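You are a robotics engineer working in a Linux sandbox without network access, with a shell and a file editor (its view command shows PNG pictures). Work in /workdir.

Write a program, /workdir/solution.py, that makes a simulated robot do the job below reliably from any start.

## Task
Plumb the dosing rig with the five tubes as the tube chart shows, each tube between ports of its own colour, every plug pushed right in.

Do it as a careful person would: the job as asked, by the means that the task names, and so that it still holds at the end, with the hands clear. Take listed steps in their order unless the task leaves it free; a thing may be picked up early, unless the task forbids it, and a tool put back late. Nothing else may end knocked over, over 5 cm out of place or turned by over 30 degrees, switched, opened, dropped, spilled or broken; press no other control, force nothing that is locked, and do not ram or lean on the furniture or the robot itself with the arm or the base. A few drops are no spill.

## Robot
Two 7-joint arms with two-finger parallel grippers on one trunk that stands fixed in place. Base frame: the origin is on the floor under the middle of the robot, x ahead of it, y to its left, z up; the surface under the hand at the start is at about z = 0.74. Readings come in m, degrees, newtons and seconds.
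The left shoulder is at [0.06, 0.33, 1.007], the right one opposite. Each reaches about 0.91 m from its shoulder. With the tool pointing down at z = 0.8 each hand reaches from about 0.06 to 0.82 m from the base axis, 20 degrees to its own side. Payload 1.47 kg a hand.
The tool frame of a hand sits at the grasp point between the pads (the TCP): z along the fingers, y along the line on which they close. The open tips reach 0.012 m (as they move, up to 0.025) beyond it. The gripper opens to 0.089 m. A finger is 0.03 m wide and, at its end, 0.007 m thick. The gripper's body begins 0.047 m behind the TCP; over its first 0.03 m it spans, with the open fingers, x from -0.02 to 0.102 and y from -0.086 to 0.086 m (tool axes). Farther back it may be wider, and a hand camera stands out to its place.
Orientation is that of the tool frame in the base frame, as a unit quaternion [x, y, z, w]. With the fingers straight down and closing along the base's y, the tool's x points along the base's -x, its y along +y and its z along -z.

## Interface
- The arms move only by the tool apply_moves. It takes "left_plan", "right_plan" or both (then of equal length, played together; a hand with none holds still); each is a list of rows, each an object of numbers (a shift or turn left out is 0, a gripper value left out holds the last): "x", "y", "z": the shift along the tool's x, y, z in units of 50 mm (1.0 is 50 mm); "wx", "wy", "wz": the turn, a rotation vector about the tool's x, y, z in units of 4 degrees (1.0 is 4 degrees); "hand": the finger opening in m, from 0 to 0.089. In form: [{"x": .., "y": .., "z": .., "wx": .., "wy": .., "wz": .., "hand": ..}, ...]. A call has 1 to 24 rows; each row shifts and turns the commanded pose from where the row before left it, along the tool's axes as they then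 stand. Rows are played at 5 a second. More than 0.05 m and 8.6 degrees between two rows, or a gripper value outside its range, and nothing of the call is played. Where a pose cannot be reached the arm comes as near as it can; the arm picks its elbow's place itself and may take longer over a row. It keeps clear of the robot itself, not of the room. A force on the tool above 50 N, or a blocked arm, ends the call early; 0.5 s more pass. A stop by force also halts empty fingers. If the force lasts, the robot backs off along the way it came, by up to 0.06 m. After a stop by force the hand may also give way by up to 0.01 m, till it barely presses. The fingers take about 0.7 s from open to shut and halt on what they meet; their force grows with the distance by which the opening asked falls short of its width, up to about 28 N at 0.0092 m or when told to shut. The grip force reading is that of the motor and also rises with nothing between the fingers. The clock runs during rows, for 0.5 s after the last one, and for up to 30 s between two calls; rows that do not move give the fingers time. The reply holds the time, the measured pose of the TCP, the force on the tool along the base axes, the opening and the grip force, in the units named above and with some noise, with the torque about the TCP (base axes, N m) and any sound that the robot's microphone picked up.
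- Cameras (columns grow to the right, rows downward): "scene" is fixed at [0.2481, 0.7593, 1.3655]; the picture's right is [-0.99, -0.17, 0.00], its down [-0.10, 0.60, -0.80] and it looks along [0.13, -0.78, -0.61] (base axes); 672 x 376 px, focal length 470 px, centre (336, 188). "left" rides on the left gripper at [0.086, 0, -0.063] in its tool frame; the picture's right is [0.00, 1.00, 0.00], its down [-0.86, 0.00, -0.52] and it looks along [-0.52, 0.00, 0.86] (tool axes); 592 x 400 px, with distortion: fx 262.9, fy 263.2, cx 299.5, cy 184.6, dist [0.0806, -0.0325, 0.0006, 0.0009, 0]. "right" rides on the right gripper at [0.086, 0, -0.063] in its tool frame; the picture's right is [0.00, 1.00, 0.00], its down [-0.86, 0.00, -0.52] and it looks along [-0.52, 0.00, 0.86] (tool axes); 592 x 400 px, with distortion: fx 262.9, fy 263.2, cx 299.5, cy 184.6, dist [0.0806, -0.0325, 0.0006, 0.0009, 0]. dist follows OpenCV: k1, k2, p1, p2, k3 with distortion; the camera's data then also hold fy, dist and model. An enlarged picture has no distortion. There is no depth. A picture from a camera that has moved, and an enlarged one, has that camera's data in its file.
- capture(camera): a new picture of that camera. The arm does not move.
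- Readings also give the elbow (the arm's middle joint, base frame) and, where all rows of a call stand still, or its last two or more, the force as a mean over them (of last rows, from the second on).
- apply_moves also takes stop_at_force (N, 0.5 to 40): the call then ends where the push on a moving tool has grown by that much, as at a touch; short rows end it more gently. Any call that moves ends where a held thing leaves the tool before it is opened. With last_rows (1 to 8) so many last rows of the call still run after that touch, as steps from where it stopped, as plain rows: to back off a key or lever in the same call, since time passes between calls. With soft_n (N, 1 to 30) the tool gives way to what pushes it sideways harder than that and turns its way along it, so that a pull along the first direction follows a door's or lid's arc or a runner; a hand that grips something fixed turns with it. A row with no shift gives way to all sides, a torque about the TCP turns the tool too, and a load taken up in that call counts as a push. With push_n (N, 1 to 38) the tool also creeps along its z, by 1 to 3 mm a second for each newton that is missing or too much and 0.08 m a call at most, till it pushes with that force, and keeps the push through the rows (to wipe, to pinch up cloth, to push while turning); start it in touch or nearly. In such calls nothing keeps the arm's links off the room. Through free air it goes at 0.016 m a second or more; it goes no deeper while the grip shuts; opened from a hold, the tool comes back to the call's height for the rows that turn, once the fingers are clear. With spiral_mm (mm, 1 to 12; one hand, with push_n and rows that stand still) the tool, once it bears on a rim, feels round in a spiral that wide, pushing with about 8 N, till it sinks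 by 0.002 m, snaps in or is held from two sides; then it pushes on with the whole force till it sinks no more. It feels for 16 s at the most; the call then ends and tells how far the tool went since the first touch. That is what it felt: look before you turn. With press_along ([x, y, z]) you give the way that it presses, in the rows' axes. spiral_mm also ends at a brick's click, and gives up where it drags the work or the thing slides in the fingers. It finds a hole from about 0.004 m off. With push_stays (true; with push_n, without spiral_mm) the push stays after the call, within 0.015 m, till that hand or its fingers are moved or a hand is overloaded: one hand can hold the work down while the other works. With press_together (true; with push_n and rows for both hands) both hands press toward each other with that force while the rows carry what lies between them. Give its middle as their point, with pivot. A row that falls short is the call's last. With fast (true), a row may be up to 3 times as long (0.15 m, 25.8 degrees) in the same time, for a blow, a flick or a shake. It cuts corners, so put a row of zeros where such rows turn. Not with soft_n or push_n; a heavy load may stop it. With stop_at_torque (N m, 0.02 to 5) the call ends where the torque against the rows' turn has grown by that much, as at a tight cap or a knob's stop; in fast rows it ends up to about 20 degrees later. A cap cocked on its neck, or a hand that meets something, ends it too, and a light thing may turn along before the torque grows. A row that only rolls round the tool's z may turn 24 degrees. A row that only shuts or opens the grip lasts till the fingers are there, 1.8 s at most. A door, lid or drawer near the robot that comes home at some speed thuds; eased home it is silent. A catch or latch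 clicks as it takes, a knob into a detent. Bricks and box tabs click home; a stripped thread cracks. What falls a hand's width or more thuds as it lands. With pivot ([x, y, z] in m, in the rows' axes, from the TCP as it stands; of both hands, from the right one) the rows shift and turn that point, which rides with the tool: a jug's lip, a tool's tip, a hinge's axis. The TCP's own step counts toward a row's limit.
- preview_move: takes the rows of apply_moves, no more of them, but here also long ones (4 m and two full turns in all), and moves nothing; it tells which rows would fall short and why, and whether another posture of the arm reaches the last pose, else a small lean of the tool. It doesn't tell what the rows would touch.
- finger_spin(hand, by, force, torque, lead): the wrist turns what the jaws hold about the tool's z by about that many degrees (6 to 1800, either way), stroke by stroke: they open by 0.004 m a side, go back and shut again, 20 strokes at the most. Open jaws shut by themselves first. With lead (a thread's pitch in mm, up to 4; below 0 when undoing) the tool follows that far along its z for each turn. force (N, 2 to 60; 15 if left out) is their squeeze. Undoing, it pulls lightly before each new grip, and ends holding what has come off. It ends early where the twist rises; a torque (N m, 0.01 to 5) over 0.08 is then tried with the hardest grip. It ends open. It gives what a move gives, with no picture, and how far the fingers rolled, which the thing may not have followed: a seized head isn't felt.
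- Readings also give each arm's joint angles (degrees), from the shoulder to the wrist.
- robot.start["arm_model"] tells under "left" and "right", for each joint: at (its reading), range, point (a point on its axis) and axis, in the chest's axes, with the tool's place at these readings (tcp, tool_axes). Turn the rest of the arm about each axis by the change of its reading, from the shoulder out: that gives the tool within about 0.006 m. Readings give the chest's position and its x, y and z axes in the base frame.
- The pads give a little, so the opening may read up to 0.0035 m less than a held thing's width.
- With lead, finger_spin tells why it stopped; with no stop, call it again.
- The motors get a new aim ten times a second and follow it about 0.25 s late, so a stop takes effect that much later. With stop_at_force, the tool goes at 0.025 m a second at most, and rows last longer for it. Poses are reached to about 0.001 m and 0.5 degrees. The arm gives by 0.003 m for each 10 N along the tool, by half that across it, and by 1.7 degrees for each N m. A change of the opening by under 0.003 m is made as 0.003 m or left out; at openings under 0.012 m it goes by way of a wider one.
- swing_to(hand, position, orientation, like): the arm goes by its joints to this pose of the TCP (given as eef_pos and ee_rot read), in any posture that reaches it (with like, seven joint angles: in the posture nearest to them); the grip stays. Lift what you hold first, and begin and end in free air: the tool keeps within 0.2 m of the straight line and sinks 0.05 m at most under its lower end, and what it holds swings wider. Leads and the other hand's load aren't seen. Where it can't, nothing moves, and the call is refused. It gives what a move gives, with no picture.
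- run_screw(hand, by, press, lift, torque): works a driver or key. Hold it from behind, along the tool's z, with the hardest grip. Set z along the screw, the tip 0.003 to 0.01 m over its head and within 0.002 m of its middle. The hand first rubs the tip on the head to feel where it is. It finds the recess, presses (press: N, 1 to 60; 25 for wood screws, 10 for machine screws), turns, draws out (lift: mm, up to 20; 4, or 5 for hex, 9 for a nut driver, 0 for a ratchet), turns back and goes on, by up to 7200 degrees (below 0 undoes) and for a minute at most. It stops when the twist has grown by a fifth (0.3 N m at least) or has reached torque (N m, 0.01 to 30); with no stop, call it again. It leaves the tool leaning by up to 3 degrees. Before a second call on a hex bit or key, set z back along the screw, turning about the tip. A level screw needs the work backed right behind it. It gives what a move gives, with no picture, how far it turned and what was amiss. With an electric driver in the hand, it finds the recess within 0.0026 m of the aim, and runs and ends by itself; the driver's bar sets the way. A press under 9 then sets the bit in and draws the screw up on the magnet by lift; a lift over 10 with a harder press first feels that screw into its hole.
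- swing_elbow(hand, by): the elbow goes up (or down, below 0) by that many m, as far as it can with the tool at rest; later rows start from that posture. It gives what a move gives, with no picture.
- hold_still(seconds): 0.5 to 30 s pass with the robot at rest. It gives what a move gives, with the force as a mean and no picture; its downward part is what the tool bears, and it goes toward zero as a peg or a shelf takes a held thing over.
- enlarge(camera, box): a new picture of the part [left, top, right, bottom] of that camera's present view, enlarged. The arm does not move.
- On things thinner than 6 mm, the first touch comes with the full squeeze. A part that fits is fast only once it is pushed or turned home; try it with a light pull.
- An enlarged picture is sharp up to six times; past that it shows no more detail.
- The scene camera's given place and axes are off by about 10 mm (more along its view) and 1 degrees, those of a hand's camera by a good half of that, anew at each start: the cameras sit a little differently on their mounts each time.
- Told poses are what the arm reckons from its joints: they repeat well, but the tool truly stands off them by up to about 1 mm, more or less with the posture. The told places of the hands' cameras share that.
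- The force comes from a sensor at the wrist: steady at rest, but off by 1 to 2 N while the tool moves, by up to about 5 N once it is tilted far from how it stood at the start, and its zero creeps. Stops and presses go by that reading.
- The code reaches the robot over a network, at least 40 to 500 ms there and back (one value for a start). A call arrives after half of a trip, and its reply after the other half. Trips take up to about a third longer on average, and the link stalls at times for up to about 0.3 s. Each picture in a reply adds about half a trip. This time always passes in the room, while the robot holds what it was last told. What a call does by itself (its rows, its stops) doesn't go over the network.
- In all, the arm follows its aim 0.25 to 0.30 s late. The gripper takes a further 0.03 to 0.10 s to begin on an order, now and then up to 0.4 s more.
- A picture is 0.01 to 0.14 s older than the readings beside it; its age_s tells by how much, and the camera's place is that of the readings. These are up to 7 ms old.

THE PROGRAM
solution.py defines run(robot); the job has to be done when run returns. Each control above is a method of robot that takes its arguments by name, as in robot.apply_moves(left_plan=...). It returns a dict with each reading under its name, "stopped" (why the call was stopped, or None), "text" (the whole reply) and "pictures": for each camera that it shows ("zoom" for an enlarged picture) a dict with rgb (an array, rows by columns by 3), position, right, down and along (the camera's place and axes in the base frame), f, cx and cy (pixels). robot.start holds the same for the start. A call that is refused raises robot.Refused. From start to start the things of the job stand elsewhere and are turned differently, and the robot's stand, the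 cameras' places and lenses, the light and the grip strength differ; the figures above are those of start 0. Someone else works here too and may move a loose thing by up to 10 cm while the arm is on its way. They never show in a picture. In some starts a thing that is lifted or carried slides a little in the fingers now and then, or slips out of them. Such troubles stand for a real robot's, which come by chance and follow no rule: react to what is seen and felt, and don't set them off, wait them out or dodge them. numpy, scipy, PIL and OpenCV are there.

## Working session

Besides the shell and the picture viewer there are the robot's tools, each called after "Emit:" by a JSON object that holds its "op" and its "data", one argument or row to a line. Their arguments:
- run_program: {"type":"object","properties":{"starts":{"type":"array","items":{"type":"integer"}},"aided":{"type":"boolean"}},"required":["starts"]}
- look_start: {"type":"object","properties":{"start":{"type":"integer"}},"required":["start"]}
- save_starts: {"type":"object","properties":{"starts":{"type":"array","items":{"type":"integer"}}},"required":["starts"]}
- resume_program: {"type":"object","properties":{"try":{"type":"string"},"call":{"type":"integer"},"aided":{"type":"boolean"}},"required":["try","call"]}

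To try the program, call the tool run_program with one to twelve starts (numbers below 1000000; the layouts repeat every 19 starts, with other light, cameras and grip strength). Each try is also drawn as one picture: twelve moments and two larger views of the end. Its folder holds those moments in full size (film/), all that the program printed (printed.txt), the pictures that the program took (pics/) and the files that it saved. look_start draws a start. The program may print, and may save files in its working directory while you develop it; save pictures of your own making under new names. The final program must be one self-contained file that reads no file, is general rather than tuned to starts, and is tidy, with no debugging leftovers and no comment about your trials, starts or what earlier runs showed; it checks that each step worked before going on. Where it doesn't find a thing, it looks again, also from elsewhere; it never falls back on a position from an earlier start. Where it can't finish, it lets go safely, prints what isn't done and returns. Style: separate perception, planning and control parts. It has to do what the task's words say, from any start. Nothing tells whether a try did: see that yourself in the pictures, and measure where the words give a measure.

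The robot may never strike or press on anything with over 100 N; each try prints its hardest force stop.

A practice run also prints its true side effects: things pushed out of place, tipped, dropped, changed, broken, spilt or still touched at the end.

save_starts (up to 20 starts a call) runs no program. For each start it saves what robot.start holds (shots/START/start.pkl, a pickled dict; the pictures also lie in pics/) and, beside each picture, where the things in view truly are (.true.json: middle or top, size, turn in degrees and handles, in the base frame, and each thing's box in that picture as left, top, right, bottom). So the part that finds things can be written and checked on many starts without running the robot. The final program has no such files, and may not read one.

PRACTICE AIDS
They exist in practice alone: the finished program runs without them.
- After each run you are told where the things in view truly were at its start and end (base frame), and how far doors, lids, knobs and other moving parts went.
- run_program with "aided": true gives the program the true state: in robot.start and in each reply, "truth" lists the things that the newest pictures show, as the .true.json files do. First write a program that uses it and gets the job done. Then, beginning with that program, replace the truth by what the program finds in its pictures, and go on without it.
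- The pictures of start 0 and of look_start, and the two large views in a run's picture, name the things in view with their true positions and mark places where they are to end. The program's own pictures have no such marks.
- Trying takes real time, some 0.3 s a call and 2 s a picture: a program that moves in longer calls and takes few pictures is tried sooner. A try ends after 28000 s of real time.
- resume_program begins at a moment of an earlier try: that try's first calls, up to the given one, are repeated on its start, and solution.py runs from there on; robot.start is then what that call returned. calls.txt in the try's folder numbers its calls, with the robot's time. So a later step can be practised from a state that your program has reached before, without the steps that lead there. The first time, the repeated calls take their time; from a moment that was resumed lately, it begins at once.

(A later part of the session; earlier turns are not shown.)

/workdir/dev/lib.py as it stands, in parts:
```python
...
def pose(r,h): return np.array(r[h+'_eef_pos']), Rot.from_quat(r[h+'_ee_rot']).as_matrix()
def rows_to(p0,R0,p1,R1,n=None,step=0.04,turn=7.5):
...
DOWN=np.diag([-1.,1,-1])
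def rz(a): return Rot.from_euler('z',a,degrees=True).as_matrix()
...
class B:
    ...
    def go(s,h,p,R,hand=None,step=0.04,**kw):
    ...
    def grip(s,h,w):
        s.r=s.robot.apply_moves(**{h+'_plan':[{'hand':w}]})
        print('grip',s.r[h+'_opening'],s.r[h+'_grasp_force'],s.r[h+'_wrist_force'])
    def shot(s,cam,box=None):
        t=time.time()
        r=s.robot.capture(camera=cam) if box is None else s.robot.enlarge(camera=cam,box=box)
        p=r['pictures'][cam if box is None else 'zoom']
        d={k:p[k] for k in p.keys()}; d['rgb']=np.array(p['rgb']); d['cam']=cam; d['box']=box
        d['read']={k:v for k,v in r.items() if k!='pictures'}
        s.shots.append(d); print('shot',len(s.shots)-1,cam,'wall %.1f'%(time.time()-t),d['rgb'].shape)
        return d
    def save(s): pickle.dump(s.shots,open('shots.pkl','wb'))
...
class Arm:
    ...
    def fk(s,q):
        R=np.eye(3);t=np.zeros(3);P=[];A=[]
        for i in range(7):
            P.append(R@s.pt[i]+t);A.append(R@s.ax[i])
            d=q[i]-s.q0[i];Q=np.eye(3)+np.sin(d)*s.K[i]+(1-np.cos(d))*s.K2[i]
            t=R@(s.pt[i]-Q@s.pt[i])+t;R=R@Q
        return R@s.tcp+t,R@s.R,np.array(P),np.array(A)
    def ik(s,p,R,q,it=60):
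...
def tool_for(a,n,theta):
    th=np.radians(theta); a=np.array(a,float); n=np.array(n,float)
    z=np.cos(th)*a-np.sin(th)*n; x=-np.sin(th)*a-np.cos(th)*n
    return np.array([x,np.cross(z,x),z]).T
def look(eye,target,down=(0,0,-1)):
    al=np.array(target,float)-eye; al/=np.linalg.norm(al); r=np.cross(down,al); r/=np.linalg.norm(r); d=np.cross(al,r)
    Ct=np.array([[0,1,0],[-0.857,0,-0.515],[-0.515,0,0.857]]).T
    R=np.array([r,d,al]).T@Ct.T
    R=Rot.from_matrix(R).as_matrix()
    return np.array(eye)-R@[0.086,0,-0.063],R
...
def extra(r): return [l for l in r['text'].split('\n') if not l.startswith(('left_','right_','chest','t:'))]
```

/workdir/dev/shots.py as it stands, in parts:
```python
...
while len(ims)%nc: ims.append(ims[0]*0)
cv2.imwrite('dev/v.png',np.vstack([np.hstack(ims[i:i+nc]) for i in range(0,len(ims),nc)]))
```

Emit:
{"op": "run_program", "data": {
  "starts": [0],
  "aided": true
}}

```text
start 0: the program crashed; ended at 24 s after 19 calls; force stops 0; side effects: do yellow tube4 a is still touched; picture: runs/004_start0/film.png
truly, at the start (base frame, m): green tube middle [0.272, 0.068, 0.744]; green tube plug middle [0.291, 0.224, 0.747], turned -7.0 degrees; green tube plug middle [0.25, -0.087, 0.748], turned -175.0 degrees; blue tube middle [0.26, -0.07, 0.743]; blue tube plug middle [0.254, 0.087, 0.747], turned 173.0 degrees; blue tube plug middle [0.268, -0.227, 0.747], turned 22.0 degrees; green tube middle [0.332, 0.103, 0.743]; green tube plug middle [0.334, 0.26, 0.747], turned 178.0 degrees; green tube plug middle [0.331, -0.054, 0.747], turned 1.0 degrees; blue tube middle [0.339, -0.037, 0.743]; blue tube plug middle [0.346, 0.12, 0.747], turned 173.0 degrees; blue tube plug middle [0.333, -0.194, 0.747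], turned 4.0 degrees; yellow tube middle [0.391, 0.171, 0.743]; yellow tube plug middle [0.382, 0.328, 0.747], turned 177.0 degrees; yellow tube plug middle [0.401, 0.014, 0.747], turned 8.0 degrees; purple carpet specimen middle [0.36, 0.525, 0.745], turned -92.0 degrees
truly, at the end (base frame, m): green tube middle [0.272, 0.068, 0.744]; green tube plug middle [0.291, 0.224, 0.747], turned -7.0 degrees; green tube plug middle [0.25, -0.087, 0.748], turned -175.0 degrees; blue tube middle [0.26, -0.07, 0.743]; blue tube plug middle [0.254, 0.087, 0.747], turned 173.0 degrees; blue tube plug middle [0.268, -0.227, 0.747], turned 22.0 degrees; green tube middle [0.332, 0.103, 0.743]; green tube plug middle [0.334, 0.26, 0.747], turned 178.0 degrees; green tube plug middle [0.331, -0.054, 0.747], turned 1.0 degrees; blue tube middle [0.339, -0.037, 0.743]; blue tube plug middle [0.346, 0.12, 0.747], turned 173.0 degrees; blue tube plug middle [0.333, -0.194, 0.747], turned 4.0 degrees; yellow tube middle [0.383, 0.163, 0.829]; yellow tube plug middle [0.382, 0.298, 0.897], turned -39.0 degrees; yellow tube plug middle [0.396, 0.032, 0.75], turned -114.0 degrees; purple carpet specimen middle [0.36, 0.525, 0.745], turned -92.0 degrees
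l 1.2 err [ 0.4  0.5 10.1] 0.36 stopped in row 7 (left hand): the force on the tool changed by as much as was asked; the commanded pose now lies on the row's line, as far along as the tool got [-0.4, -0.3, 1.0] [81.6, -23.6, -103.3, 150.2, -45.3, 32.8, -162.3] []
[0.4004, 0.4205, 0.7651] 0.0348 ["left joints allow a turn about the tool's z of: [30.0, -360.0]", "stopped in row 7 (left hand): the force on the tool changed by as much as was asked; the commanded pose now lies on the row's line, as far along as the tool got"]
left t 12.2 wall 1.0 err [ 0.2 -0.9  0.5] 0.32 None [-0.1, 0.3, 0.1] [55.7, -33.4, -70.8, 148.1, -41.4, 52.0, -163.2] []
left t 15.4 wall 2.0 err [-0.4 -0.3 -0.2] 0.35 None [0.5, 0.2, 0.2] [44.1, -14.5, -34.7, 154.7, -33.6, 44.9, -56.9] []
shot 0 left wall 1.1 (400, 592, 3)
left t 17.7 wall 1.1 err [-0.3  0.5 -0.1] 0.15 None [0.0, -0.1, 0.3] [43.8, -0.6, -36.1, 156.7, -33.0, 29.0, -55.6] []
shot 1 left wall 1.0 (400, 592, 3)
grip 0.0148 27.7 [-0.2, -0.2, 0.3]
shot 2 left wall 0.7 (400, 592, 3)
shot 3 scene wall 0.8 (376, 672, 3)
left t 21.7 wall 2.3 err [-0.1 -0.3  0.8] 0.15 None [0.2, 0.1, 0.3] [45.5, -15.2, -36.1, 154.8, -34.7, 45.0, -56.1] []
shot 4 left wall 0.8 (400, 592, 3)
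shot 5 scene wall 0.6 (376, 672, 3)
front in tool [-0.0174 -0.      0.027 ]
left t 23.8 wall 1.8 err [ 0.2  0.2 -0.5] 0.15 None [0.1, 0.0, -0.1] [47.3, -25.4, -28.1, 146.6, -28.9, 64.4, -56.5] []
shot 6 scene wall 0.9 (376, 672, 3)
Traceback (most recent call last):
  File "solution.py", line 107, in run
    swing(b,'left',port+[0,0,0.08]-R2@ft,R2,[80,45,-50,160,-150,55,-150]); b.shot('scene',[150,60,500,376]); b.shot('left')
    ~~~~~^^^^^^^^^^^^^^^^^^^^^^^^^^^^^^^^^^^^^^^^^^^^^^^^^^^^^^^^^^^^^^^^
  File "solution.py", line 82, in swing
    b.r=b.robot.swing_to(hand=h,position=[float(v) for v in p],orientation=Rot.from_matrix(R).as_quat().tolist(),like=np.degrees(q).tolist())
        ~~~~~~~~~~~~~~~~^^^^^^^^^^^^^^^^^^^^^^^^^^^^^^^^^^^^^^^^^^^^^^^^^^^^^^^^^^^^^^^^^^^^^^^^^^^^^^^^^^^^^^^^^^^^^^^^^^^^^^^^^^^^^^^^^^^^^
Refused: it found no way there; nothing moved
```

```bash
cd /workdir; head -5 runs/004_start0/printed.txt | cut -c1-300; ls runs/004_start0/pics/*.png; cat > dev/pics.py <<'E'
import sys,glob,numpy as np,cv2,os
fs=sorted(glob.glob(sys.argv[1]+'/pics/*.png'))
if len(sys.argv)>2 and sys.argv[2]!='all': fs=[fs[int(i)] for i in sys.argv[2].split(',')]
nc=int(sys.argv[3]) if len(sys.argv)>3 else 2
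W=int(sys.argv[4]) if len(sys.argv)>4 else 592; H=W*400//592
ims=[]
for f in fs:
    im=cv2.imread(f); s=min(W/im.shape[1],H/im.shape[0]); im=cv2.resize(im,None,fx=s,fy=s,interpolation=cv2.INTER_AREA); c=np.zeros((H,W,3),np.uint8); c[:min(H,im.shape[0]),:min(W,im.shape[1])]=im[:H,:W]
    cv2.putText(c,os.path.basename(f)[:-4],(5,18),0,0.55,(0,0,255),2); ims.append(c)
while len(ims)%nc: ims.append(ims[0]*0)
cv2.imwrite('dev/v.png',np.vstack([np.hstack(ims[i:i+nc]) for i in range(0,len(ims),nc)]))
E
python3 dev/pics.py runs/004_start0 4,5,6,7,8,9
```

```text
right t 2.3 wall 1.2 err [ 0.1 -0.5 -0.4] 0.23 None [0.0, 0.1, 0.0] [23.6, -31.5, -21.0, 130.2, -10.8, 79.8, -172.6] []
left t 4.9 wall 1.5 err [0.1 0.6 0.9] 0.36 None [0.3, 0.0, -0.1] [80.1, -13.4, -99.4, 151.9, -28.2, 29.2, -174.4] []
left t 7.0 wall 1.5 err [ 0.5 -0.1 10.7] 0.41 stopped in row 7 (left hand): the force on the tool changed by as much as was asked; the commanded pose now lies on the row's line, as far along as the tool got [0.2, 0.0, -0.2] [83.2, -19.5, -104.3, 151.2, -40.6, 29.8, -165.3] []
[0.4005, 0.4199, 0.7657] 0.0148 ["left joints allow a turn about the tool's z of: [30.0, -360.0]", "stopped in row 7 (left hand): the force on the tool changed by as much as was asked; the commanded pose now lies on the row's line, as far along as the tool got"]
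left t 8.6 wall 1.2 err [-0.8  0.  -0.5] 0.26 None [0.0, 0.2, -0.2] [77.9, -20.2, -98.4, 151.0, -39.9, 32.5, -165.8] []
runs/004_start0/pics/000_left.png
runs/004_start0/pics/000_right.png
runs/004_start0/pics/000_scene.png
runs/004_start0/pics/010_left.png
runs/004_start0/pics/013_left.png
runs/004_start0/pics/015_left.png
runs/004_start0/pics/016_zoom.png
runs/004_start0/pics/018_left.png
runs/004_start0/pics/019_zoom.png
runs/004_start0/pics/022_zoom.png
```

View /workdir/dev/v.png

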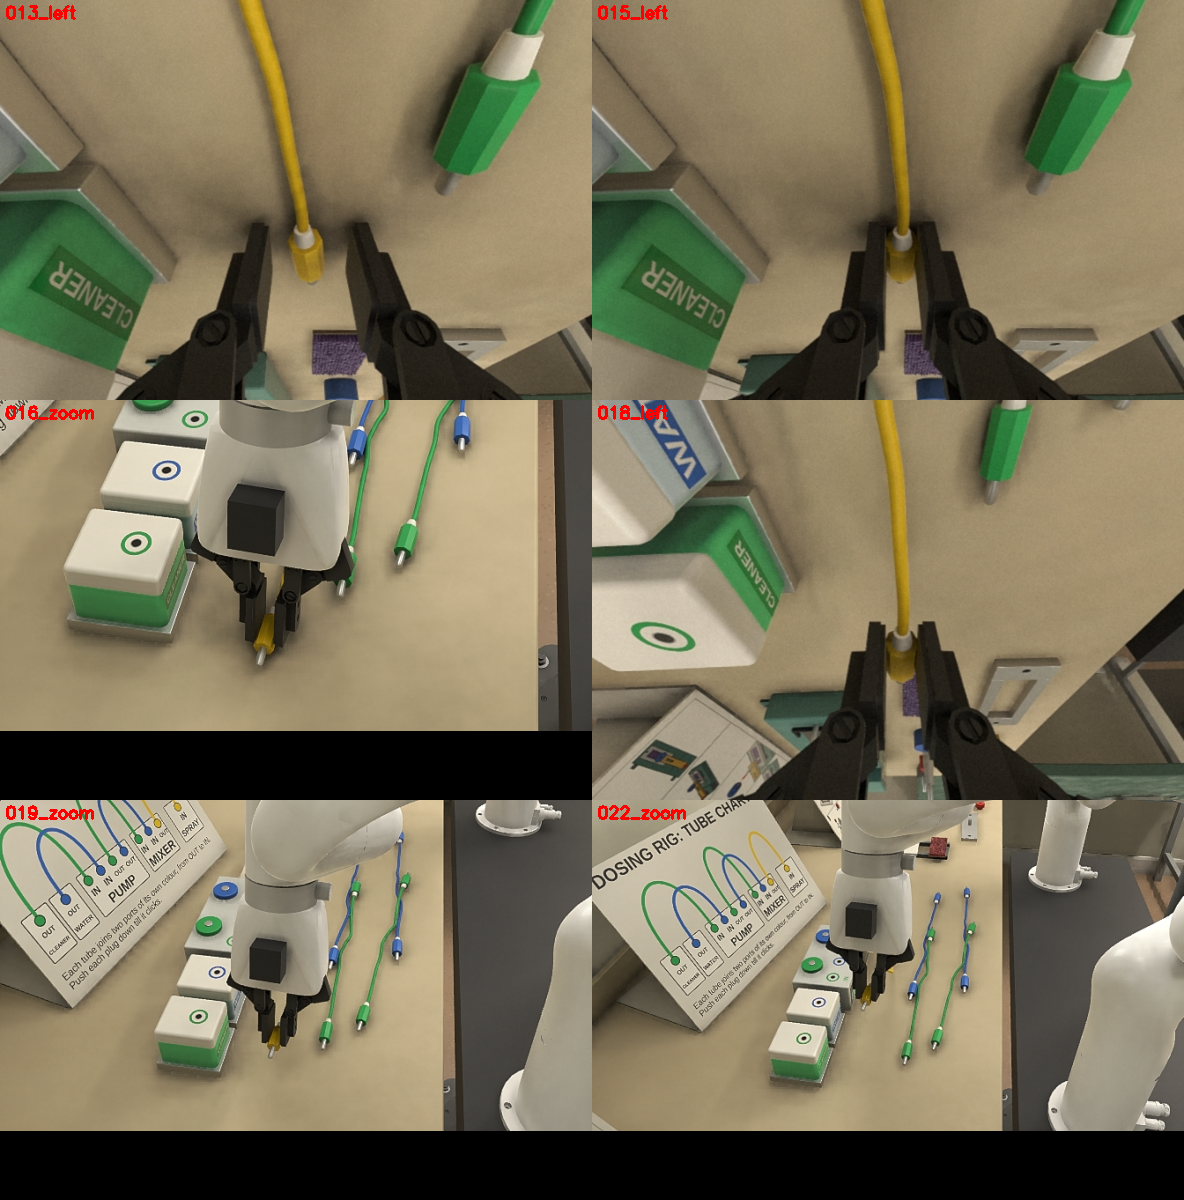

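```bash
cd /workdir; cat dev/lib.py > solution.py; cat >> solution.py <<'E'
def prev(b,h,p,R):
    p0,R0=pose(b.r,h); rows=rows_to(p0,R0,np.array(p,float),R,n=20)
    r=b.robot.preview_move(**{h+'_plan':rows}); print('PREVIEW',r['text'], list(r))
def tr(b): print([(t['centre'],t.get('tilt'),t.get('yaw')) for t in b.shots[-1]['read']['truth'] if 'yellow' in t['name']])
def run(robot):
    b=B(robot)
    b.go('right',[0.39,-0.35,1.05],DOWN)
    c=np.array([0.382,0.328,0.7475]); ya=np.radians(177+90)
    a=np.array([np.cos(ya),np.sin(ya),0]); a=a if a[1]>0 else -a
    R=tool_for(a,[0,0,1],72)
    front=c+a*0.010   # front face of body
    p=front-0.003*a-R@[-0.015,0,0.0255]; c1=p+R@[0.015,0,0.0255]; p[2]+=0.741-c1[2]
    b.go('left',p+[0,0,0.06],R,hand=0.035)
    b.go('left',p,R,step=0.01)
    b.grip('left',0.0)
    b.go('left',p+[0,0,0.06],R,step=0.02)
    ft=R.T@(front-p); print('front in tool',ft)
    R2=tool_for([0,0,-1],[-1,0,0],72)
    port=np.array([0.4776,0.1627,0.7962])
    b.go('left',p+[0,-0.08,0.15],R); b.shot('scene',[150,60,500,376])
    prev(b,'left',port+[0,0,0.08]-R2@ft,R2)
    p0,R0=pose(b.r,'left'); rows=rows_to(p0,R0,port+[0,0,0.08]-R2@ft,R2,n=20)
    for i in range(0,20,4):
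        b.r=robot.apply_moves(left_plan=rows[i:i+4]); print(b.r['t'],b.r['left_joint angles'],b.r['left_elbow'],extra(b.r))
    b.go('left',port+[0,0,0.08]-R2@ft,R2)
    b.shot('scene'); b.shot('left')
    b.go('left',port+[0,0,0.02]-R2@ft,R2,step=0.02); b.shot('left');  b.shot('scene',[200,150,360,270]); tr(b)
    b.go('left',port+[0,0,-0.002]-R2@ft,R2,step=0.002,stop_at_force=4); print(pose(b.r,'left')[0]+R2@ft-port,extra(b.r))
    ax=(R2.T@[0,0,-1]).tolist()
    b.r=robot.apply_moves(left_plan=[{}]*5,push_n=25,spiral_mm=4,press_along=ax); print(b.r['t'],pose(b.r,'left')[0]+R2@ft-port,b.r['left_wrist_force'],extra(b.r))
    b.shot('scene',[200,150,360,270]); tr(b); b.shot('left')
    b.grip('left',0.028); 
    p,R=pose(b.r,'left'); b.go('left',p-0.06*R[:,2],R,step=0.02);b.shot('left')
    b.go('left',p+[-0.1,0.2,0.15],R); b.shot('scene',[150,60,500,376]); tr(b)
    robot.hold_still(seconds=3); b.shot('scene',[150,60,500,376]); tr(b)
    b.save()
E
```

```text
(no output)
```

Emit:
{"op": "run_program", "data": {
  "starts": [0],
  "aided": true
}}

```text
start 0: the program ran to its end; ended at 54 s after 30 calls; force stops 0; side effects: none; picture: runs/005_start0/film.png
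truly, at the start (base frame, m): green tube middle [0.272, 0.068, 0.744]; green tube plug middle [0.291, 0.224, 0.747], turned -7.0 degrees; green tube plug middle [0.25, -0.087, 0.748], turned -175.0 degrees; blue tube middle [0.26, -0.07, 0.743]; blue tube plug middle [0.254, 0.087, 0.747], turned 173.0 degrees; blue tube plug middle [0.268, -0.227, 0.747], turned 22.0 degrees; green tube middle [0.332, 0.103, 0.743]; green tube plug middle [0.334, 0.26, 0.747], turned 178.0 degrees; green tube plug middle [0.331, -0.054, 0.747], turned 1.0 degrees; blue tube middle [0.339, -0.037, 0.743]; blue tube plug middle [0.346, 0.12, 0.747], turned 173.0 degrees; blue tube plug middle [0.333, -0.194, 0.747], turned 4.0 degrees; yellow tube middle [0.391, 0.171, 0.743]; yellow tube plug middle [0.382, 0.328, 0.747], turned 177.0 degrees; yellow tube plug middle [0.401, 0.014, 0.747], turned 8.0 degrees; purple carpet specimen middle [0.36, 0.525, 0.745], turned -92.0 degrees
truly, at the end (base frame, m): green tube middle [0.272, 0.068, 0.744]; green tube plug middle [0.291, 0.224, 0.747], turned -7.0 degrees; blue tube middle [0.26, -0.07, 0.743]; blue tube plug middle [0.254, 0.087, 0.747], turned 173.0 degrees; blue tube plug middle [0.268, -0.227, 0.747], turned 22.0 degrees; green tube middle [0.332, 0.103, 0.743]; green tube plug middle [0.334, 0.26, 0.747], turned 178.0 degrees; green tube plug middle [0.331, -0.054, 0.747], turned 1.0 degrees; blue tube middle [0.339, -0.037, 0.743]; blue tube plug middle [0.346, 0.12, 0.747], turned 173.0 degrees; blue tube plug middle [0.333, -0.194, 0.747], turned 4.0 degrees; yellow tube middle [0.517, 0.071, 0.802]; yellow tube plug middle [0.502, 0.189, 0.8], turned -74.0 degrees; yellow tube plug middle [0.426, -0.03, 0.756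], turned -128.0 degrees; red carpet specimen middle [0.355, -0.43, 0.757], turned -88.0 degrees; white felt pad middle [0.43, -0.43, 0.755], turned -87.0 degrees
[-0.0289, 0.378, 1.287] ["left joints allow a turn about the tool's z of: [180.0, -260.0]"]
17.2 [0.7, -26.3, 17.0, 171.8, -23.7, -8.7, 0.9] [-0.0249, 0.3158, 1.292] ["left joints allow a turn about the tool's z of: [230.0, -360.0]"]
19.5 [-3.7, -0.2, 47.7, 170.7, 40.5, -49.8, -22.0] [0.0971, 0.293, 1.3001] ["left joints allow a turn about the tool's z of: [150.0, -190.0]"]
21.1 [6.9, 33.5, 41.1, 158.5, 45.5, -90.9, -11.8] [0.2491, 0.2719, 1.2291] ["left joints allow a turn about the tool's z of: [180.0, -190.0]"]
left t 22.0 wall 1.4 err [-0.3  0.4  0.5] 0.33 None [-0.6, -1.1, 1.1] [8.6, 31.9, 39.7, 158.9, 46.4, -89.1, -11.2] []
shot 1 scene wall 0.9 (376, 672, 3)
shot 2 left wall 0.8 (400, 592, 3)
left t 24.3 wall 2.7 err [ 0.3 -0.3 -0.5] 0.37 None [-0.5, -0.3, 0.6] [26.2, 43.3, 19.5, 154.5, 42.6, -92.6, 1.0] []
shot 3 left wall 0.9 (400, 592, 3)
shot 4 scene wall 0.6 (376, 672, 3)
[([0.488, 0.073, 0.846], None, None), ([0.476, 0.162, 0.826], 5, 6.0), ([0.429, -0.016, 0.757], 51, 175.0)]
left t 26.9 wall 2.5 err [-0.2 -0.3 15.4] 0.34 stopped in row 6 (left hand): the force on the tool changed by as much as was asked; the commanded pose now lies on the row's line, as far along as the tool got [-0.5, -0.8, 1.1] [33.8, 43.3, 12.3, 154.6, 43.4, -90.3, 5.9] []
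[-0.0002 -0.0003  0.0134] ["left joints allow a turn about the tool's z of: [240.0, -170.0]", "stopped in row 6 (left hand): the force on the tool changed by as much as was asked; the commanded pose now lies on the row's line, as far along as the tool got"]
44.3 [-0.001   0.0001  0.0128] [-7.3, -3.1, 9.6] ["left joints allow a turn about the tool's z of: [240.0, -170.0]", 'the left tool went since the first touch: [-0.0005, 0.0006, -0.0005]']
shot 5 scene wall 0.8 (376, 672, 3)
[([0.489, 0.073, 0.841], None, None), ([0.474, 0.163, 0.82], 9, 7.0), ([0.43, -0.022, 0.756], 53, 171.0)]
shot 6 left wall 0.9 (400, 592, 3)
grip 0.0276 0.1 [-1.0, -0.7, 1.1]
left t 47.9 wall 1.4 err [ 3.5  1.1 -3. ] 1.35 None [-0.9, -0.5, 0.7] [49.6, 39.3, 8.6, 162.7, 55.8, -88.6, 15.6] []
shot 7 left wall 0.8 (400, 592, 3)
left t 49.4 wall 1.0 err [  38.7 -168.3 -113.9] 1.5 None [-0.8, -0.8, 0.7] [51.4, 33.7, 4.1, 170.2, 53.1, -87.9, 18.7] []
shot 8 scene wall 0.7 (376, 672, 3)
[([0.517, 0.071, 0.802], None, None), ([0.502, 0.189, 0.8], 79, -74.0), ([0.426, -0.03, 0.756], 52, -128.0)]
shot 9 scene wall 0.6 (376, 672, 3)
[([0.517, 0.071, 0.802], None, None), ([0.502, 0.189, 0.8], 79, -74.0), ([0.426, -0.03, 0.756], 52, -128.0)]
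```

```bash
cd /workdir; head -16 runs/005_start0/printed.txt | cut -c1-600; python3 dev/pics.py runs/005_start0 4,6,7,8,9,11
```

```text
right t 2.3 wall 1.7 err [ 0.1 -0.5 -0.4] 0.23 None [0.0, 0.1, 0.0] [23.6, -31.5, -21.0, 130.2, -10.8, 79.8, -172.6] []
left t 5.5 wall 1.9 err [ 0.3 -0.2 -0.1] 0.31 None [0.6, 0.2, 0.1] [25.8, -11.8, -13.9, 154.7, -30.7, 44.1, -57.0] []
left t 7.4 wall 1.4 err [-1.   0.3 -0.4] 0.45 None [0.1, -0.2, 0.3] [24.1, 0.0, -14.5, 155.9, -36.0, 31.3, -51.6] []
grip 0.0148 28.7 [0.1, -0.1, 0.5]
left t 10.3 wall 2.2 err [-0.1  0.1  0.6] 0.23 None [0.1, -0.1, 0.3] [25.0, -12.0, -13.3, 154.7, -30.0, 44.1, -57.8] []
front in tool [-0.017  -0.      0.0291]
left t 11.9 wall 2.3 err [ 0.4 -0.9 -0.6] 0.28 None [0.2, 0.0, -0.2] [32.2, -17.0, -4.9, 142.3, -19.8, 64.0, -55.1] []
shot 0 scene wall 1.0 (376, 672, 3)
PREVIEW every row is in reach ['stopped', 'text', 'every row is in reach', 'truth', 'pictures']
14.0 [31.3, -24.9, -8.4, 152.1, -18.2, 45.7, -41.0] [-0.0009, 0.3762, 1.295] ["left joints allow a turn about the tool's z of: [170.0, -280.0]"]
15.6 [25.3, -29.8, -6.0, 163.5, -19.7, 22.0, -24.0] [-0.0289, 0.378, 1.287] ["left joints allow a turn about the tool's z of: [180.0, -260.0]"]
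17.2 [0.7, -26.3, 17.0, 171.8, -23.7, -8.7, 0.9] [-0.0249, 0.3158, 1.292] ["left joints allow a turn about the tool's z of: [230.0, -360.0]"]
19.5 [-3.7, -0.2, 47.7, 170.7, 40.5, -49.8, -22.0] [0.0971, 0.293, 1.3001] ["left joints allow a turn about the tool's z of: [150.0, -190.0]"]
21.1 [6.9, 33.5, 41.1, 158.5, 45.5, -90.9, -11.8] [0.2491, 0.2719, 1.2291] ["left joints allow a turn about the tool's z of: [180.0, -190.0]"]
left t 22.0 wall 1.4 err [-0.3  0.4  0.5] 0.33 None [-0.6, -1.1, 1.1] [8.6, 31.9, 39.7, 158.9, 46.4, -89.1, -11.2] []
shot 1 scene wall 0.9 (376, 672, 3)
```

View /workdir/dev/v.png

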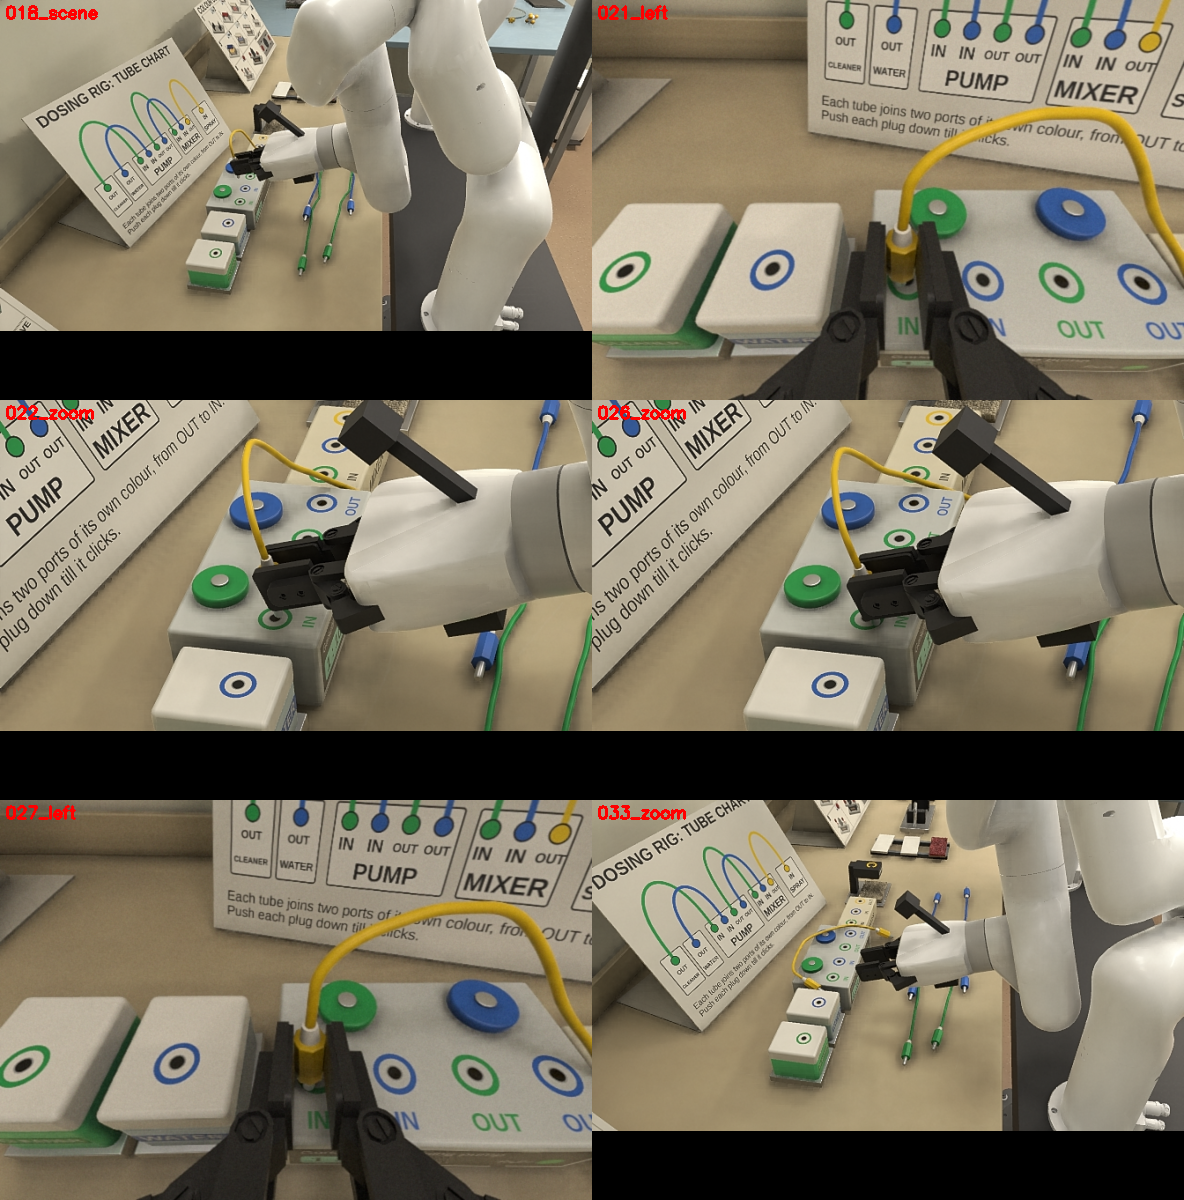

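```bash
cd /workdir; cat dev/lib.py > solution.py; cat >> solution.py <<'E'
def tr(b,c='yellow'): print('TRUE',[(t['centre'],t.get('tilt'),t.get('yaw')) for t in b.shots[-1]['read']['truth'] if c in t['name']])
def run(robot):
    b=B(robot)
    # rig views with varied yaw
    b.go('left',[0.33,0.40,1.05],DOWN)
    for eye,tg,dn in [((0.42,-0.15,1.02),(0.49,-0.12,0.79),(1,0,0)),((0.50,-0.25,1.0),(0.49,-0.15,0.79),(1,1,0)),((0.48,0.0,1.0),(0.49,-0.1,0.79),(1,-0.7,0))]:
        b.go('right',*look(np.array(eye),tg,dn)); b.shot('right')
    b.go('right',[0.36,-0.40,1.05],DOWN)
    c=np.array([0.401,0.014,0.7475]); ya=np.radians(8-90)
    a=np.array([np.cos(ya),np.sin(ya),0])
    TH=80
    R=tool_for(a,[0,0,1],TH)
    front=c+a*0.010   # front face of body
    p=front-0.004*a-R@[-0.015,0,0.0255]; c1=p+R@[0.015,0,0.0255]; p[2]+=0.741-c1[2]
    b.go('left',[0.38,0.1,0.95],rz(-40)@DOWN,hand=0.035)
    b.go('left',p+[0,0,0.06],R,hand=0.035);  b.shot('left')
    b.go('left',p,R,step=0.01)
    b.grip('left',0.0); b.shot('left',[250,200,350,300])
    b.go('left',p+[0,0,0.06],R,step=0.02); b.shot('left',[250,200,350,300]); tr(b)
    ft=R.T@(front-p); print('front in tool',ft)
    R2=tool_for([0,0,-1],[-1,0,0],TH)
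    port=np.array([0.4916,-0.1007,0.7804])
    b.go('left',p+[0,-0.03,0.12],R); 
    p0,R0=pose(b.r,'left'); rows=rows_to(p0,R0,port+[-0.03,0,0.10]-R2@ft,R2,n=20)
    for i in range(0,20,5):
        b.r=robot.apply_moves(left_plan=rows[i:i+5]); print(b.r['t'],b.r['left_joint angles'],b.r['left_elbow'],extra(b.r))
    b.go('left',port+[-0.03,0,0.10]-R2@ft,R2)
    b.shot('scene'); b.shot('left'); b.shot('left',[250,200,350,300]); tr(b)
    print('LEFT',pose(b.r,'left'))
    b.go('right',*look(np.array([0.42,-0.40,0.93]),(0.40,-0.1,0.90),(0,0,-1))); b.shot('right')
    b.go('left',port+[0,0,0.025]-R2@ft,R2,step=0.02); b.shot('left'); b.shot('left',[225,200,375,350]); tr(b)
    b.save()
E
```

```text
(no output)
```

Emit:
{"op": "run_program", "data": {
  "starts": [0],
  "aided": true
}}

```text
start 0: the program ran to its end; ended at 42 s after 30 calls; force stops 0; side effects: do yellow tube4 b is still touched; bl base is still touched; picture: runs/006_start0/film.png
truly, at the start (base frame, m): green tube middle [0.272, 0.068, 0.744]; green tube plug middle [0.291, 0.224, 0.747], turned -7.0 degrees; green tube plug middle [0.25, -0.087, 0.748], turned -175.0 degrees; blue tube middle [0.26, -0.07, 0.743]; blue tube plug middle [0.254, 0.087, 0.747], turned 173.0 degrees; blue tube plug middle [0.268, -0.227, 0.747], turned 22.0 degrees; green tube middle [0.332, 0.103, 0.743]; green tube plug middle [0.334, 0.26, 0.747], turned 178.0 degrees; green tube plug middle [0.331, -0.054, 0.747], turned 1.0 degrees; blue tube middle [0.339, -0.037, 0.743]; blue tube plug middle [0.346, 0.12, 0.747], turned 173.0 degrees; blue tube plug middle [0.333, -0.194, 0.747], turned 4.0 degrees; yellow tube middle [0.391, 0.171, 0.743]; yellow tube plug middle [0.382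, 0.328, 0.747], turned 177.0 degrees; yellow tube plug middle [0.401, 0.014, 0.747], turned 8.0 degrees; purple carpet specimen middle [0.36, 0.525, 0.745], turned -92.0 degrees
truly, at the end (base frame, m): green tube middle [0.272, 0.068, 0.744]; green tube plug middle [0.291, 0.224, 0.747], turned -7.0 degrees; green tube plug middle [0.25, -0.087, 0.748], turned -175.0 degrees; blue tube middle [0.26, -0.07, 0.743]; blue tube plug middle [0.254, 0.087, 0.747], turned 173.0 degrees; blue tube plug middle [0.268, -0.227, 0.747], turned 22.0 degrees; green tube middle [0.332, 0.103, 0.743]; green tube plug middle [0.334, 0.26, 0.747], turned 178.0 degrees; green tube plug middle [0.331, -0.054, 0.747], turned 1.0 degrees; blue tube middle [0.339, -0.037, 0.743]; blue tube plug middle [0.346, 0.12, 0.747], turned 173.0 degrees; blue tube plug middle [0.333, -0.194, 0.747], turned 4.0 degrees; yellow tube middle [0.405, 0.119, 0.818]; yellow tube plug middle [0.388, 0.258, 0.75], turned -70.0 degrees; yellow tube plug middle [0.408, -0.025, 0.866], turned -142.0 degrees; white felt pad middle [0.43, -0.43, 0.755], turned -87.0 degrees
, None), ([0.382, 0.316, 0.748], 90, 2.0), ([0.401, 0.012, 0.808], 91, 172.0)]
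front in tool [-0.0192 -0.      0.0249]
left t 28.9 wall 1.3 err [-0.6  0.2 -0.1] 0.62 None [-0.2, 0.1, 0.1] [141.5, -66.0, -82.0, 125.5, -67.2, 72.3, -174.2] []
30.5 [157.1, -91.7, -70.1, 120.5, -89.9, 107.3, -175.5] [0.3491, 0.399, 1.016] ['left hand out of reach, approached as far as the arm can: row 3 (row 3: joint 7 at its end (1 is at the shoulder); short by 0.004 m and 4.0 degrees)', "left joints allow a turn about the tool's z of: [0.0, -350.0]"]
31.4 [157.0, -91.6, -70.2, 120.8, -90.2, 107.2, -175.3] [0.3489, 0.3992, 1.0172] ['left hand out of reach, approached as far as the arm can: row 1 (row 1: joint 7 at its end (1 is at the shoulder); short by 0.005 m and 6.0 degrees)', "left joints allow a turn about the tool's z of: [0.0, -350.0]"]
32.4 [157.7, -92.0, -69.9, 120.2, -90.4, 108.1, -175.3] [0.35, 0.3959, 1.0149] ['left hand out of reach, approached as far as the arm can: row 1 (row 1: joint 7 at its end (1 is at the shoulder); short by 0.005 m and 6.0 degrees)', "left joints allow a turn about the tool's z of: [0.0, -350.0]"]
33.4 [158.1, -93.5, -69.2, 120.8, -91.9, 109.6, -175.2] [0.3512, 0.394, 1.0079] ['left hand out of reach, approached as far as the arm can: row 1 (row 1: joint 7 at its end (1 is at the shoulder); short by 0.005 m and 6.0 degrees)', "left joints allow a turn about the tool's z of: [0.0, -350.0]"]
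left t 34.3 wall 1.3 err [-36.3  86.4 -14.4] 109.0 None [0.1, 0.0, -0.1] [158.4, -93.1, -69.4, 120.3, -91.6, 109.8, -175.3] []
shot 6 scene wall 0.7 (376, 672, 3)
shot 7 left wall 0.8 (400, 592, 3)
shot 8 left wall 0.6 (399, 592, 3)
TRUE [([0.403, 0.118, 0.818], None, None), ([0.388, 0.258, 0.75], 71, -62.0), ([0.408, -0.025, 0.866], 81, -142.0)]
LEFT (array([ 0.4041, -0.0143,  0.8892]), array([[ 0.0276,  0.9873,  0.1564],
       [ 0.9996, -0.026 , -0.012 ],
       [-0.0078,  0.1567, -0.9876]]))
right t 39.5 wall 4.3 err [ -6.5 -14.4  29.3] 19.63 stopped in row 17 (right hand): the arm was blocked; the commanded pose is now the measured one [-0.3, 0.4, 0.4] [-100.2, 99.6, 75.0, 117.8, -4.1, 87.1, -110.8] []
shot 9 right wall 1.4 (400, 592, 3)
left t 40.8 wall 1.2 err [-64.9  86.8  59.7] 109.0 None [-0.1, 0.0, 0.0] [158.3, -93.2, -69.5, 120.3, -91.7, 109.7, -175.5] []
shot 10 left wall 0.7 (400, 592, 3)
shot 11 left wall 0.6 (399, 592, 3)
TRUE [([0.405, 0.119, 0.818], None, None), ([0.388, 0.258, 0.75], 71, -70.0), ([0.408, -0.025, 0.866], 81, -142.0)]
```

```bash
cd /workdir; cat > dev/t4.py <<'E'
import pickle,sys; sys.path.insert(0,'dev')
from lib import *
s=pickle.load(open('shots/0/start.pkl','rb')); a=Arm(s,'left')
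Q=np.radians([[32.2,-17,-4.9,142.3,-19.8,64,-55.1],[31.3,-24.9,-8.4,152.1,-18.2,45.7,-41],[25.3,-29.8,-6,163.5,-19.7,22,-24],[0.7,-26.3,17,171.8,-23.7,-8.7,0.9],[-3.7, -0.2, 47.7, 170.7, 40.5, -49.8, -22.0]])
Q2=np.radians([[54.3, 1.1, -38.1, 123.8, 1.0, 55.3, -164.1],[63.6, 9.2, -37.5, 116.1, 6.4, 56.3, -157.2],[64.0, 20.2, -30.8, 102.2, 11.7, 60.8, -151.1],[69.2, 10.0, -29.7, 114.2, 5.9, 57.0, -143.5],[62.7, -12.9, -42.2, 135.0, -10.4, 55.5, -152.6]])
for QQ in (Q,Q2):
  for q0,q1 in zip(QQ,QQ[1:]):
    p0,R0=a.fk(q0)[:2];p1,R1=a.fk(q1)[:2];q=q0;rv=Rot.from_matrix(R0.T@R1).as_rotvec()
    for t in np.linspace(0,1,11)[1:]: q,ok=a.ik(p0+(p1-p0)*t,R0@Rot.from_rotvec(rv*t).as_matrix(),q)
    print(np.degrees(q-q1).round(1))
print(a.fk(np.radians([81.6, -23.6, -103.3, 150.2, -45.3, 32.8, -162.3]))[0],[0.4004, 0.4205, 0.7651])
print(a.fk(np.radians([158.4, -93.1, -69.4, 120.3, -91.6, 109.8, -175.3]))[0],[ 0.4041, -0.0143,  0.8892])
print(a.fk(np.zeros(7)))
print(Arm(s,'right').fk(np.zeros(7)))
E
python3 dev/t4.py
cat dev/lib.py > solution.py; cat >> solution.py <<'E'
def sq(b,h,q):
    arm=Arm(b.robot.start,h); p,R=arm.fk(np.radians(q))[:2]; t=time.time(); t0=b.r['t']
    try:
        b.r=b.robot.swing_to(hand=h,position=[float(v) for v in p],orientation=Rot.from_matrix(R).as_quat().tolist(),like=[float(v) for v in q])
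    except b.robot.Refused as e:
        print('REFUSED',q,e); return
    print('swing',np.round(q),(np.array(b.r[h+'_joint angles'])-q).round(1),'dt %.1f'%(b.r['t']-t0),'wall %.1f'%(time.time()-t),((pose(b.r,h)[0]-p)*1000).round(1),p.round(3),b.r['stopped'],extra(b.r)[1:])
def run(robot):
    b=B(robot); A=Arm(robot.start,'left'); Ar=Arm(robot.start,'right')
    q,ok=Ar.ik(np.array([0.33,-0.42,1.1]),rz(-30)@DOWN,np.radians([-10,-30,0,120,0,80,-150])); sq(b,'right',np.degrees(q))
    q0=np.array(b.r['left_joint angles'])
    sq(b,'left',q0+[10,0,0,0,0,0,0])
    q,ok=A.ik(*A.fk(np.radians(q0))[:2],np.radians([10,-20,10,125,10,80,-150])); q1=np.degrees(q); sq(b,'left',q1)
    sq(b,'left',q1+[0,0,0,0,0,0,270])
    R2=tool_for([0,0,-1],[-1,0,0],80)
    q,ok=A.ik(np.array([0.43,-0.06,0.93]),R2,np.radians([60,30,0,125,-105,56,150])); q2=np.degrees(q)
    qa=np.array(b.r['left_joint angles'])
    sq(b,'left',q2)
    if abs(b.r['left_joint angles'][4]-q2[4])>5:
        for t in (0.33,0.66,1): sq(b,'left',qa+(q2-qa)*t)
    print('LEFT',pose(b.r,'left'))
    b.grip('left',0.015)
    b.shot('scene')
    p,R=look(np.array([0.42,-0.33,1.12]),(0.36,-0.06,0.93),(1,0,0))
    q,ok=Ar.ik(p,R,np.radians(b.r['right_joint angles'])); print(np.degrees(q),Ar.fk(q)[2]); sq(b,'right',np.degrees(q)); b.shot('right')
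    q,ok=A.ik(np.array([0.467,-0.06,0.83]),R2,np.radians(q2)); sq(b,'left',np.degrees(q))
    q,ok=A.ik(np.array([0.467,-0.06,0.805]),R2,q); sq(b,'left',np.degrees(q)); b.shot('scene');b.shot('right')
    q,ok=A.ik(np.array([0.467,-0.06,0.93]),R2,q); sq(b,'left',np.degrees(q))
    q,ok=A.ik(np.array([0.33,-0.06,0.93]),rz(-30)@tool_for([0,0,-1],[-1,0,0],90),q); sq(b,'left',np.degrees(q)); b.shot('scene');b.shot('right')
    q,ok=A.ik(np.array([0.38,0.1,0.95]),DOWN,np.radians([50,0,0,120,0,70,170])); q[6]=np.radians(120); sq(b,'left',np.degrees(q))
    for yaw,w in ((0,0.015),(90,0.015),(90,0.035)):
        b.go('left',[0.36,0.2,0.95],rz(90+yaw)@DOWN,hand=w); print(pose(b.r,'left')); b.shot('scene',[170,0,470,200]);
    b.save()
E
```

```text
[-1.9  0.1  1.9  0.   1.1 -0.2 -0.9]
[ 0.1 -0.  -0.1 -0.  -0.1  0.   0.1]
[ 0.2 -0.   0.1  0.1  0.9  0.  -0.7]
[-41.6 -25.3  33.2   3.7 -30.1  10.2  34.7]
[-4.3 -0.5  4.6  0.1 -1.  -0.1  0.8]
[ 1.6  0.4 -1.9 -0.   0.9  0.1 -0.6]
[ 1.   0.1 -1.1 -0.   0.3  0.  -0.2]
[-3.2  0.6  3.   0.   1.  -0.1 -0.8]
[0.3998 0.4206 0.7649] [0.4004, 0.4205, 0.7651]
[ 0.4042 -0.0143  0.8889] [0.4041, -0.0143, 0.8892]
(array([-0.0413,  0.33  ,  1.8892]), array([[-1.    ,  0.0002,  0.    ],
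       [-0.0002, -1.    , -0.    ],
       [ 0.    , -0.    ,  1.    ]]), array([[ 0.0599,  0.3299,  1.007 ],
       [ 0.0599,  0.3299,  1.007 ],
       [ 0.0598,  0.3299,  1.3   ],
       [ 0.1123,  0.3299,  1.3   ],
       [ 0.0348,  0.3299,  1.6425],
       [ 0.0348,  0.3299,  1.6425],
       [-0.0413,  0.3299,  1.7394]]), array([[ 0.    ,  0.    , -1.    ],
       [-0.0003,  1.    ,  0.    ],
       [ 0.0001,  0.    , -1.    ],
       [-0.0003,  1.    , -0.    ],
       [ 0.    , -0.    , -1.    ],
       [-0.0003,  1.    , -0.    ],
       [-0.    ,  0.    , -1.    ]]))
(array([-0.0409, -0.3301,  1.8893]), array([[-1.    ,  0.0004, -0.    ],
       [-0.0004, -1.    ,  0.0001],
       [-0.    ,  0.0001,  1.    ]]), array([[ 0.0601, -0.3301,  1.007 ],
       [ 0.0601, -0.3301,  1.007 ],
       [ 0.0601, -0.33  ,  1.3   ],
       [ 0.1126, -0.33  ,  1.3   ],
       [ 0.0351, -0.3301,  1.6425],
       [ 0.0351, -0.3301,  1.6425],
       [-0.0409, -0.3301,  1.7396]]), array([[ 0.    ,  0.    ,  1.    ],
       [-0.0004,  1.    ,  0.    ],
       [ 0.    , -0.    ,  1.    ],
       [-0.0003,  1.    , -0.0001],
       [-0.0001,  0.0001,  1.    ],
       [-0.0004,  1.    , -0.0001],
       [-0.    ,  0.0001,  1.    ]]))
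```

Emit:
{"op": "run_program", "data": {
  "starts": [0]
}}

```text
start 0: the program ran to its end; ended at 37 s after 24 calls; force stops 0; side effects: none; picture: runs/007_start0/film.png
truly, at the start (base frame, m): green tube middle [0.272, 0.068, 0.744]; green tube plug middle [0.291, 0.224, 0.747], turned -7.0 degrees; green tube plug middle [0.25, -0.087, 0.748], turned -175.0 degrees; blue tube middle [0.26, -0.07, 0.743]; blue tube plug middle [0.254, 0.087, 0.747], turned 173.0 degrees; blue tube plug middle [0.268, -0.227, 0.747], turned 22.0 degrees; green tube middle [0.332, 0.103, 0.743]; green tube plug middle [0.334, 0.26, 0.747], turned 178.0 degrees; green tube plug middle [0.331, -0.054, 0.747], turned 1.0 degrees; blue tube middle [0.339, -0.037, 0.743]; blue tube plug middle [0.346, 0.12, 0.747], turned 173.0 degrees; blue tube plug middle [0.333, -0.194, 0.747], turned 4.0 degrees; yellow tube middle [0.391, 0.171, 0.743]; yellow tube plug middle [0.382, 0.328, 0.747], turned 177.0 degrees; yellow tube plug middle [0.401, 0.014, 0.747], turned 8.0 degrees; purple carpet specimen middle [0.36, 0.525, 0.745], turned -92.0 degrees
truly, at the end (base frame, m): green tube middle [0.272, 0.068, 0.744]; green tube plug middle [0.291, 0.224, 0.747], turned -7.0 degrees; green tube plug middle [0.25, -0.087, 0.748], turned -175.0 degrees; blue tube middle [0.26, -0.07, 0.743]; blue tube plug middle [0.254, 0.087, 0.747], turned 173.0 degrees; blue tube plug middle [0.268, -0.227, 0.747], turned 22.0 degrees; green tube middle [0.332, 0.103, 0.743]; green tube plug middle [0.334, 0.26, 0.747], turned 178.0 degrees; green tube plug middle [0.331, -0.054, 0.747], turned 1.0 degrees; blue tube middle [0.339, -0.037, 0.743]; blue tube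 plug middle [0.346, 0.12, 0.747], turned 173.0 degrees; blue tube plug middle [0.333, -0.194, 0.747], turned 4.0 degrees; yellow tube middle [0.391, 0.171, 0.743]; yellow tube plug middle [0.382, 0.328, 0.747], turned 177.0 degrees; yellow tube plug middle [0.401, 0.014, 0.747], turned 8.0 degrees; specimen rest middle [0.43, -0.43, 0.746], turned -90.0 degrees
.1] [ 0.43 -0.06  0.93] None []
LEFT (array([ 0.4298, -0.0604,  0.9299]), array([[ 0.1733,  0.0026,  0.9849],
       [-0.0026, -1.    ,  0.0031],
       [ 0.9849, -0.0031, -0.1733]]))
grip 0.0148 0.1 [-0.6, -0.4, 0.9]
shot 0 scene wall 0.6 (376, 672, 3)
[ -64.8246   51.2216   82.4001   92.5911    8.5464  108.3863 -173.2811] [[ 0.0601 -0.3301  1.007 ]
 [ 0.0601 -0.3301  1.007 ]
 [ 0.1574 -0.5367  1.1905]
 [ 0.2064 -0.5185  1.1851]
 [ 0.5492 -0.4423  1.1882]
 [ 0.5492 -0.4423  1.1882]
 [ 0.5418 -0.3368  1.1248]]
swing [ -65.   51.   82.   93.    9.  108. -173.] [-0.3  1.1  1.   0.  -0.8 -0.2  0.6] dt 3.2 wall 1.5 [ 0.2 -0.7  0.3] [ 0.443 -0.245  1.06 ] None []
shot 1 right wall 1.2 (400, 592, 3)
swing [  65.   32.   -1.  125. -110.   70.  159.] [ 0.5  0.2 -0.3 -0.2  0.3  0.2  0.1] dt 1.8 wall 0.8 [-0.2  0.2 -0.5] [ 0.467 -0.06   0.83 ] None []
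swing [  65.   36.   -1.  124. -111.   71.  161.] [-1.1  0.1  1.2 -0.1 -0.1  0.8 -0.3] dt 1.0 wall 0.6 [ 0.8  0.6 -0. ] [ 0.467 -0.06   0.805] None []
shot 2 scene wall 0.7 (376, 672, 3)
shot 3 right wall 0.6 (400, 592, 3)
swing [  65.   16.   -2.  129. -107.   66.  147.] [-2.2  0.   2.5  0.1 -0.1  0.7 -0.2] dt 2.2 wall 0.9 [-0.2  0.5 -0.4] [ 0.467 -0.06   0.93 ] None []
swing [  72.    3.    3.  157. -133.   76.  165.] [-4.   0.   3.9 -0.  -0.4  0.2  0.1] dt 1.5 wall 0.8 [-0.  -0.3 -0.1] [ 0.33 -0.06  0.93] None []
shot 4 scene wall 0.6 (376, 672, 3)
shot 5 right wall 0.7 (400, 592, 3)
swing [-52. -57.  68. 129.  52.  85. 120.] [ 1.   2.   0.1  0.2 -1.4 -1.6  1. ] dt 5.3 wall 2.4 [ 0.2  0.3 -0.1] [0.38 0.1  0.95] None []
left t 34.3 wall 2.1 err [  7.2 -38.4   0.5] 55.45 None [0.2, 0.0, 0.0] [-93.1, -115.9, 41.0, 131.8, 78.0, 142.9, 175.6] []
(array([0.3672, 0.1616, 0.9505]), array([[-0.8236, -0.5671,  0.    ],
       [-0.5671,  0.8236,  0.    ],
       [-0.    ,  0.    , -1.    ]]))
shot 6 scene wall 0.6 (376, 672, 3)
left t 35.7 wall 0.7 err [  7.2 -37.3   0.6] 145.45 None [0.0, 0.2, 0.0] [-93.1, -115.7, 41.2, 131.8, 77.8, 142.8, 175.4] []
(array([0.3672, 0.1627, 0.9506]), array([[-0.8236, -0.5671, -0.0038],
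       [-0.5671,  0.8236, -0.0012],
       [ 0.0038,  0.0012, -1.    ]]))
shot 7 scene wall 0.6 (376, 672, 3)
left t 36.9 wall 0.8 err [  7.1 -36.3   1.7] 144.98 None [0.0, 0.2, 0.0] [-93.2, -115.5, 41.1, 131.7, 77.6, 142.8, 175.6] []
(array([0.3671, 0.1637, 0.9517]), array([[-0.8189, -0.5739, -0.0032],
       [-0.5739,  0.8189, -0.0031],
       [ 0.0044, -0.0007, -1.    ]]))
shot 8 scene wall 0.7 (376, 672, 3)
```

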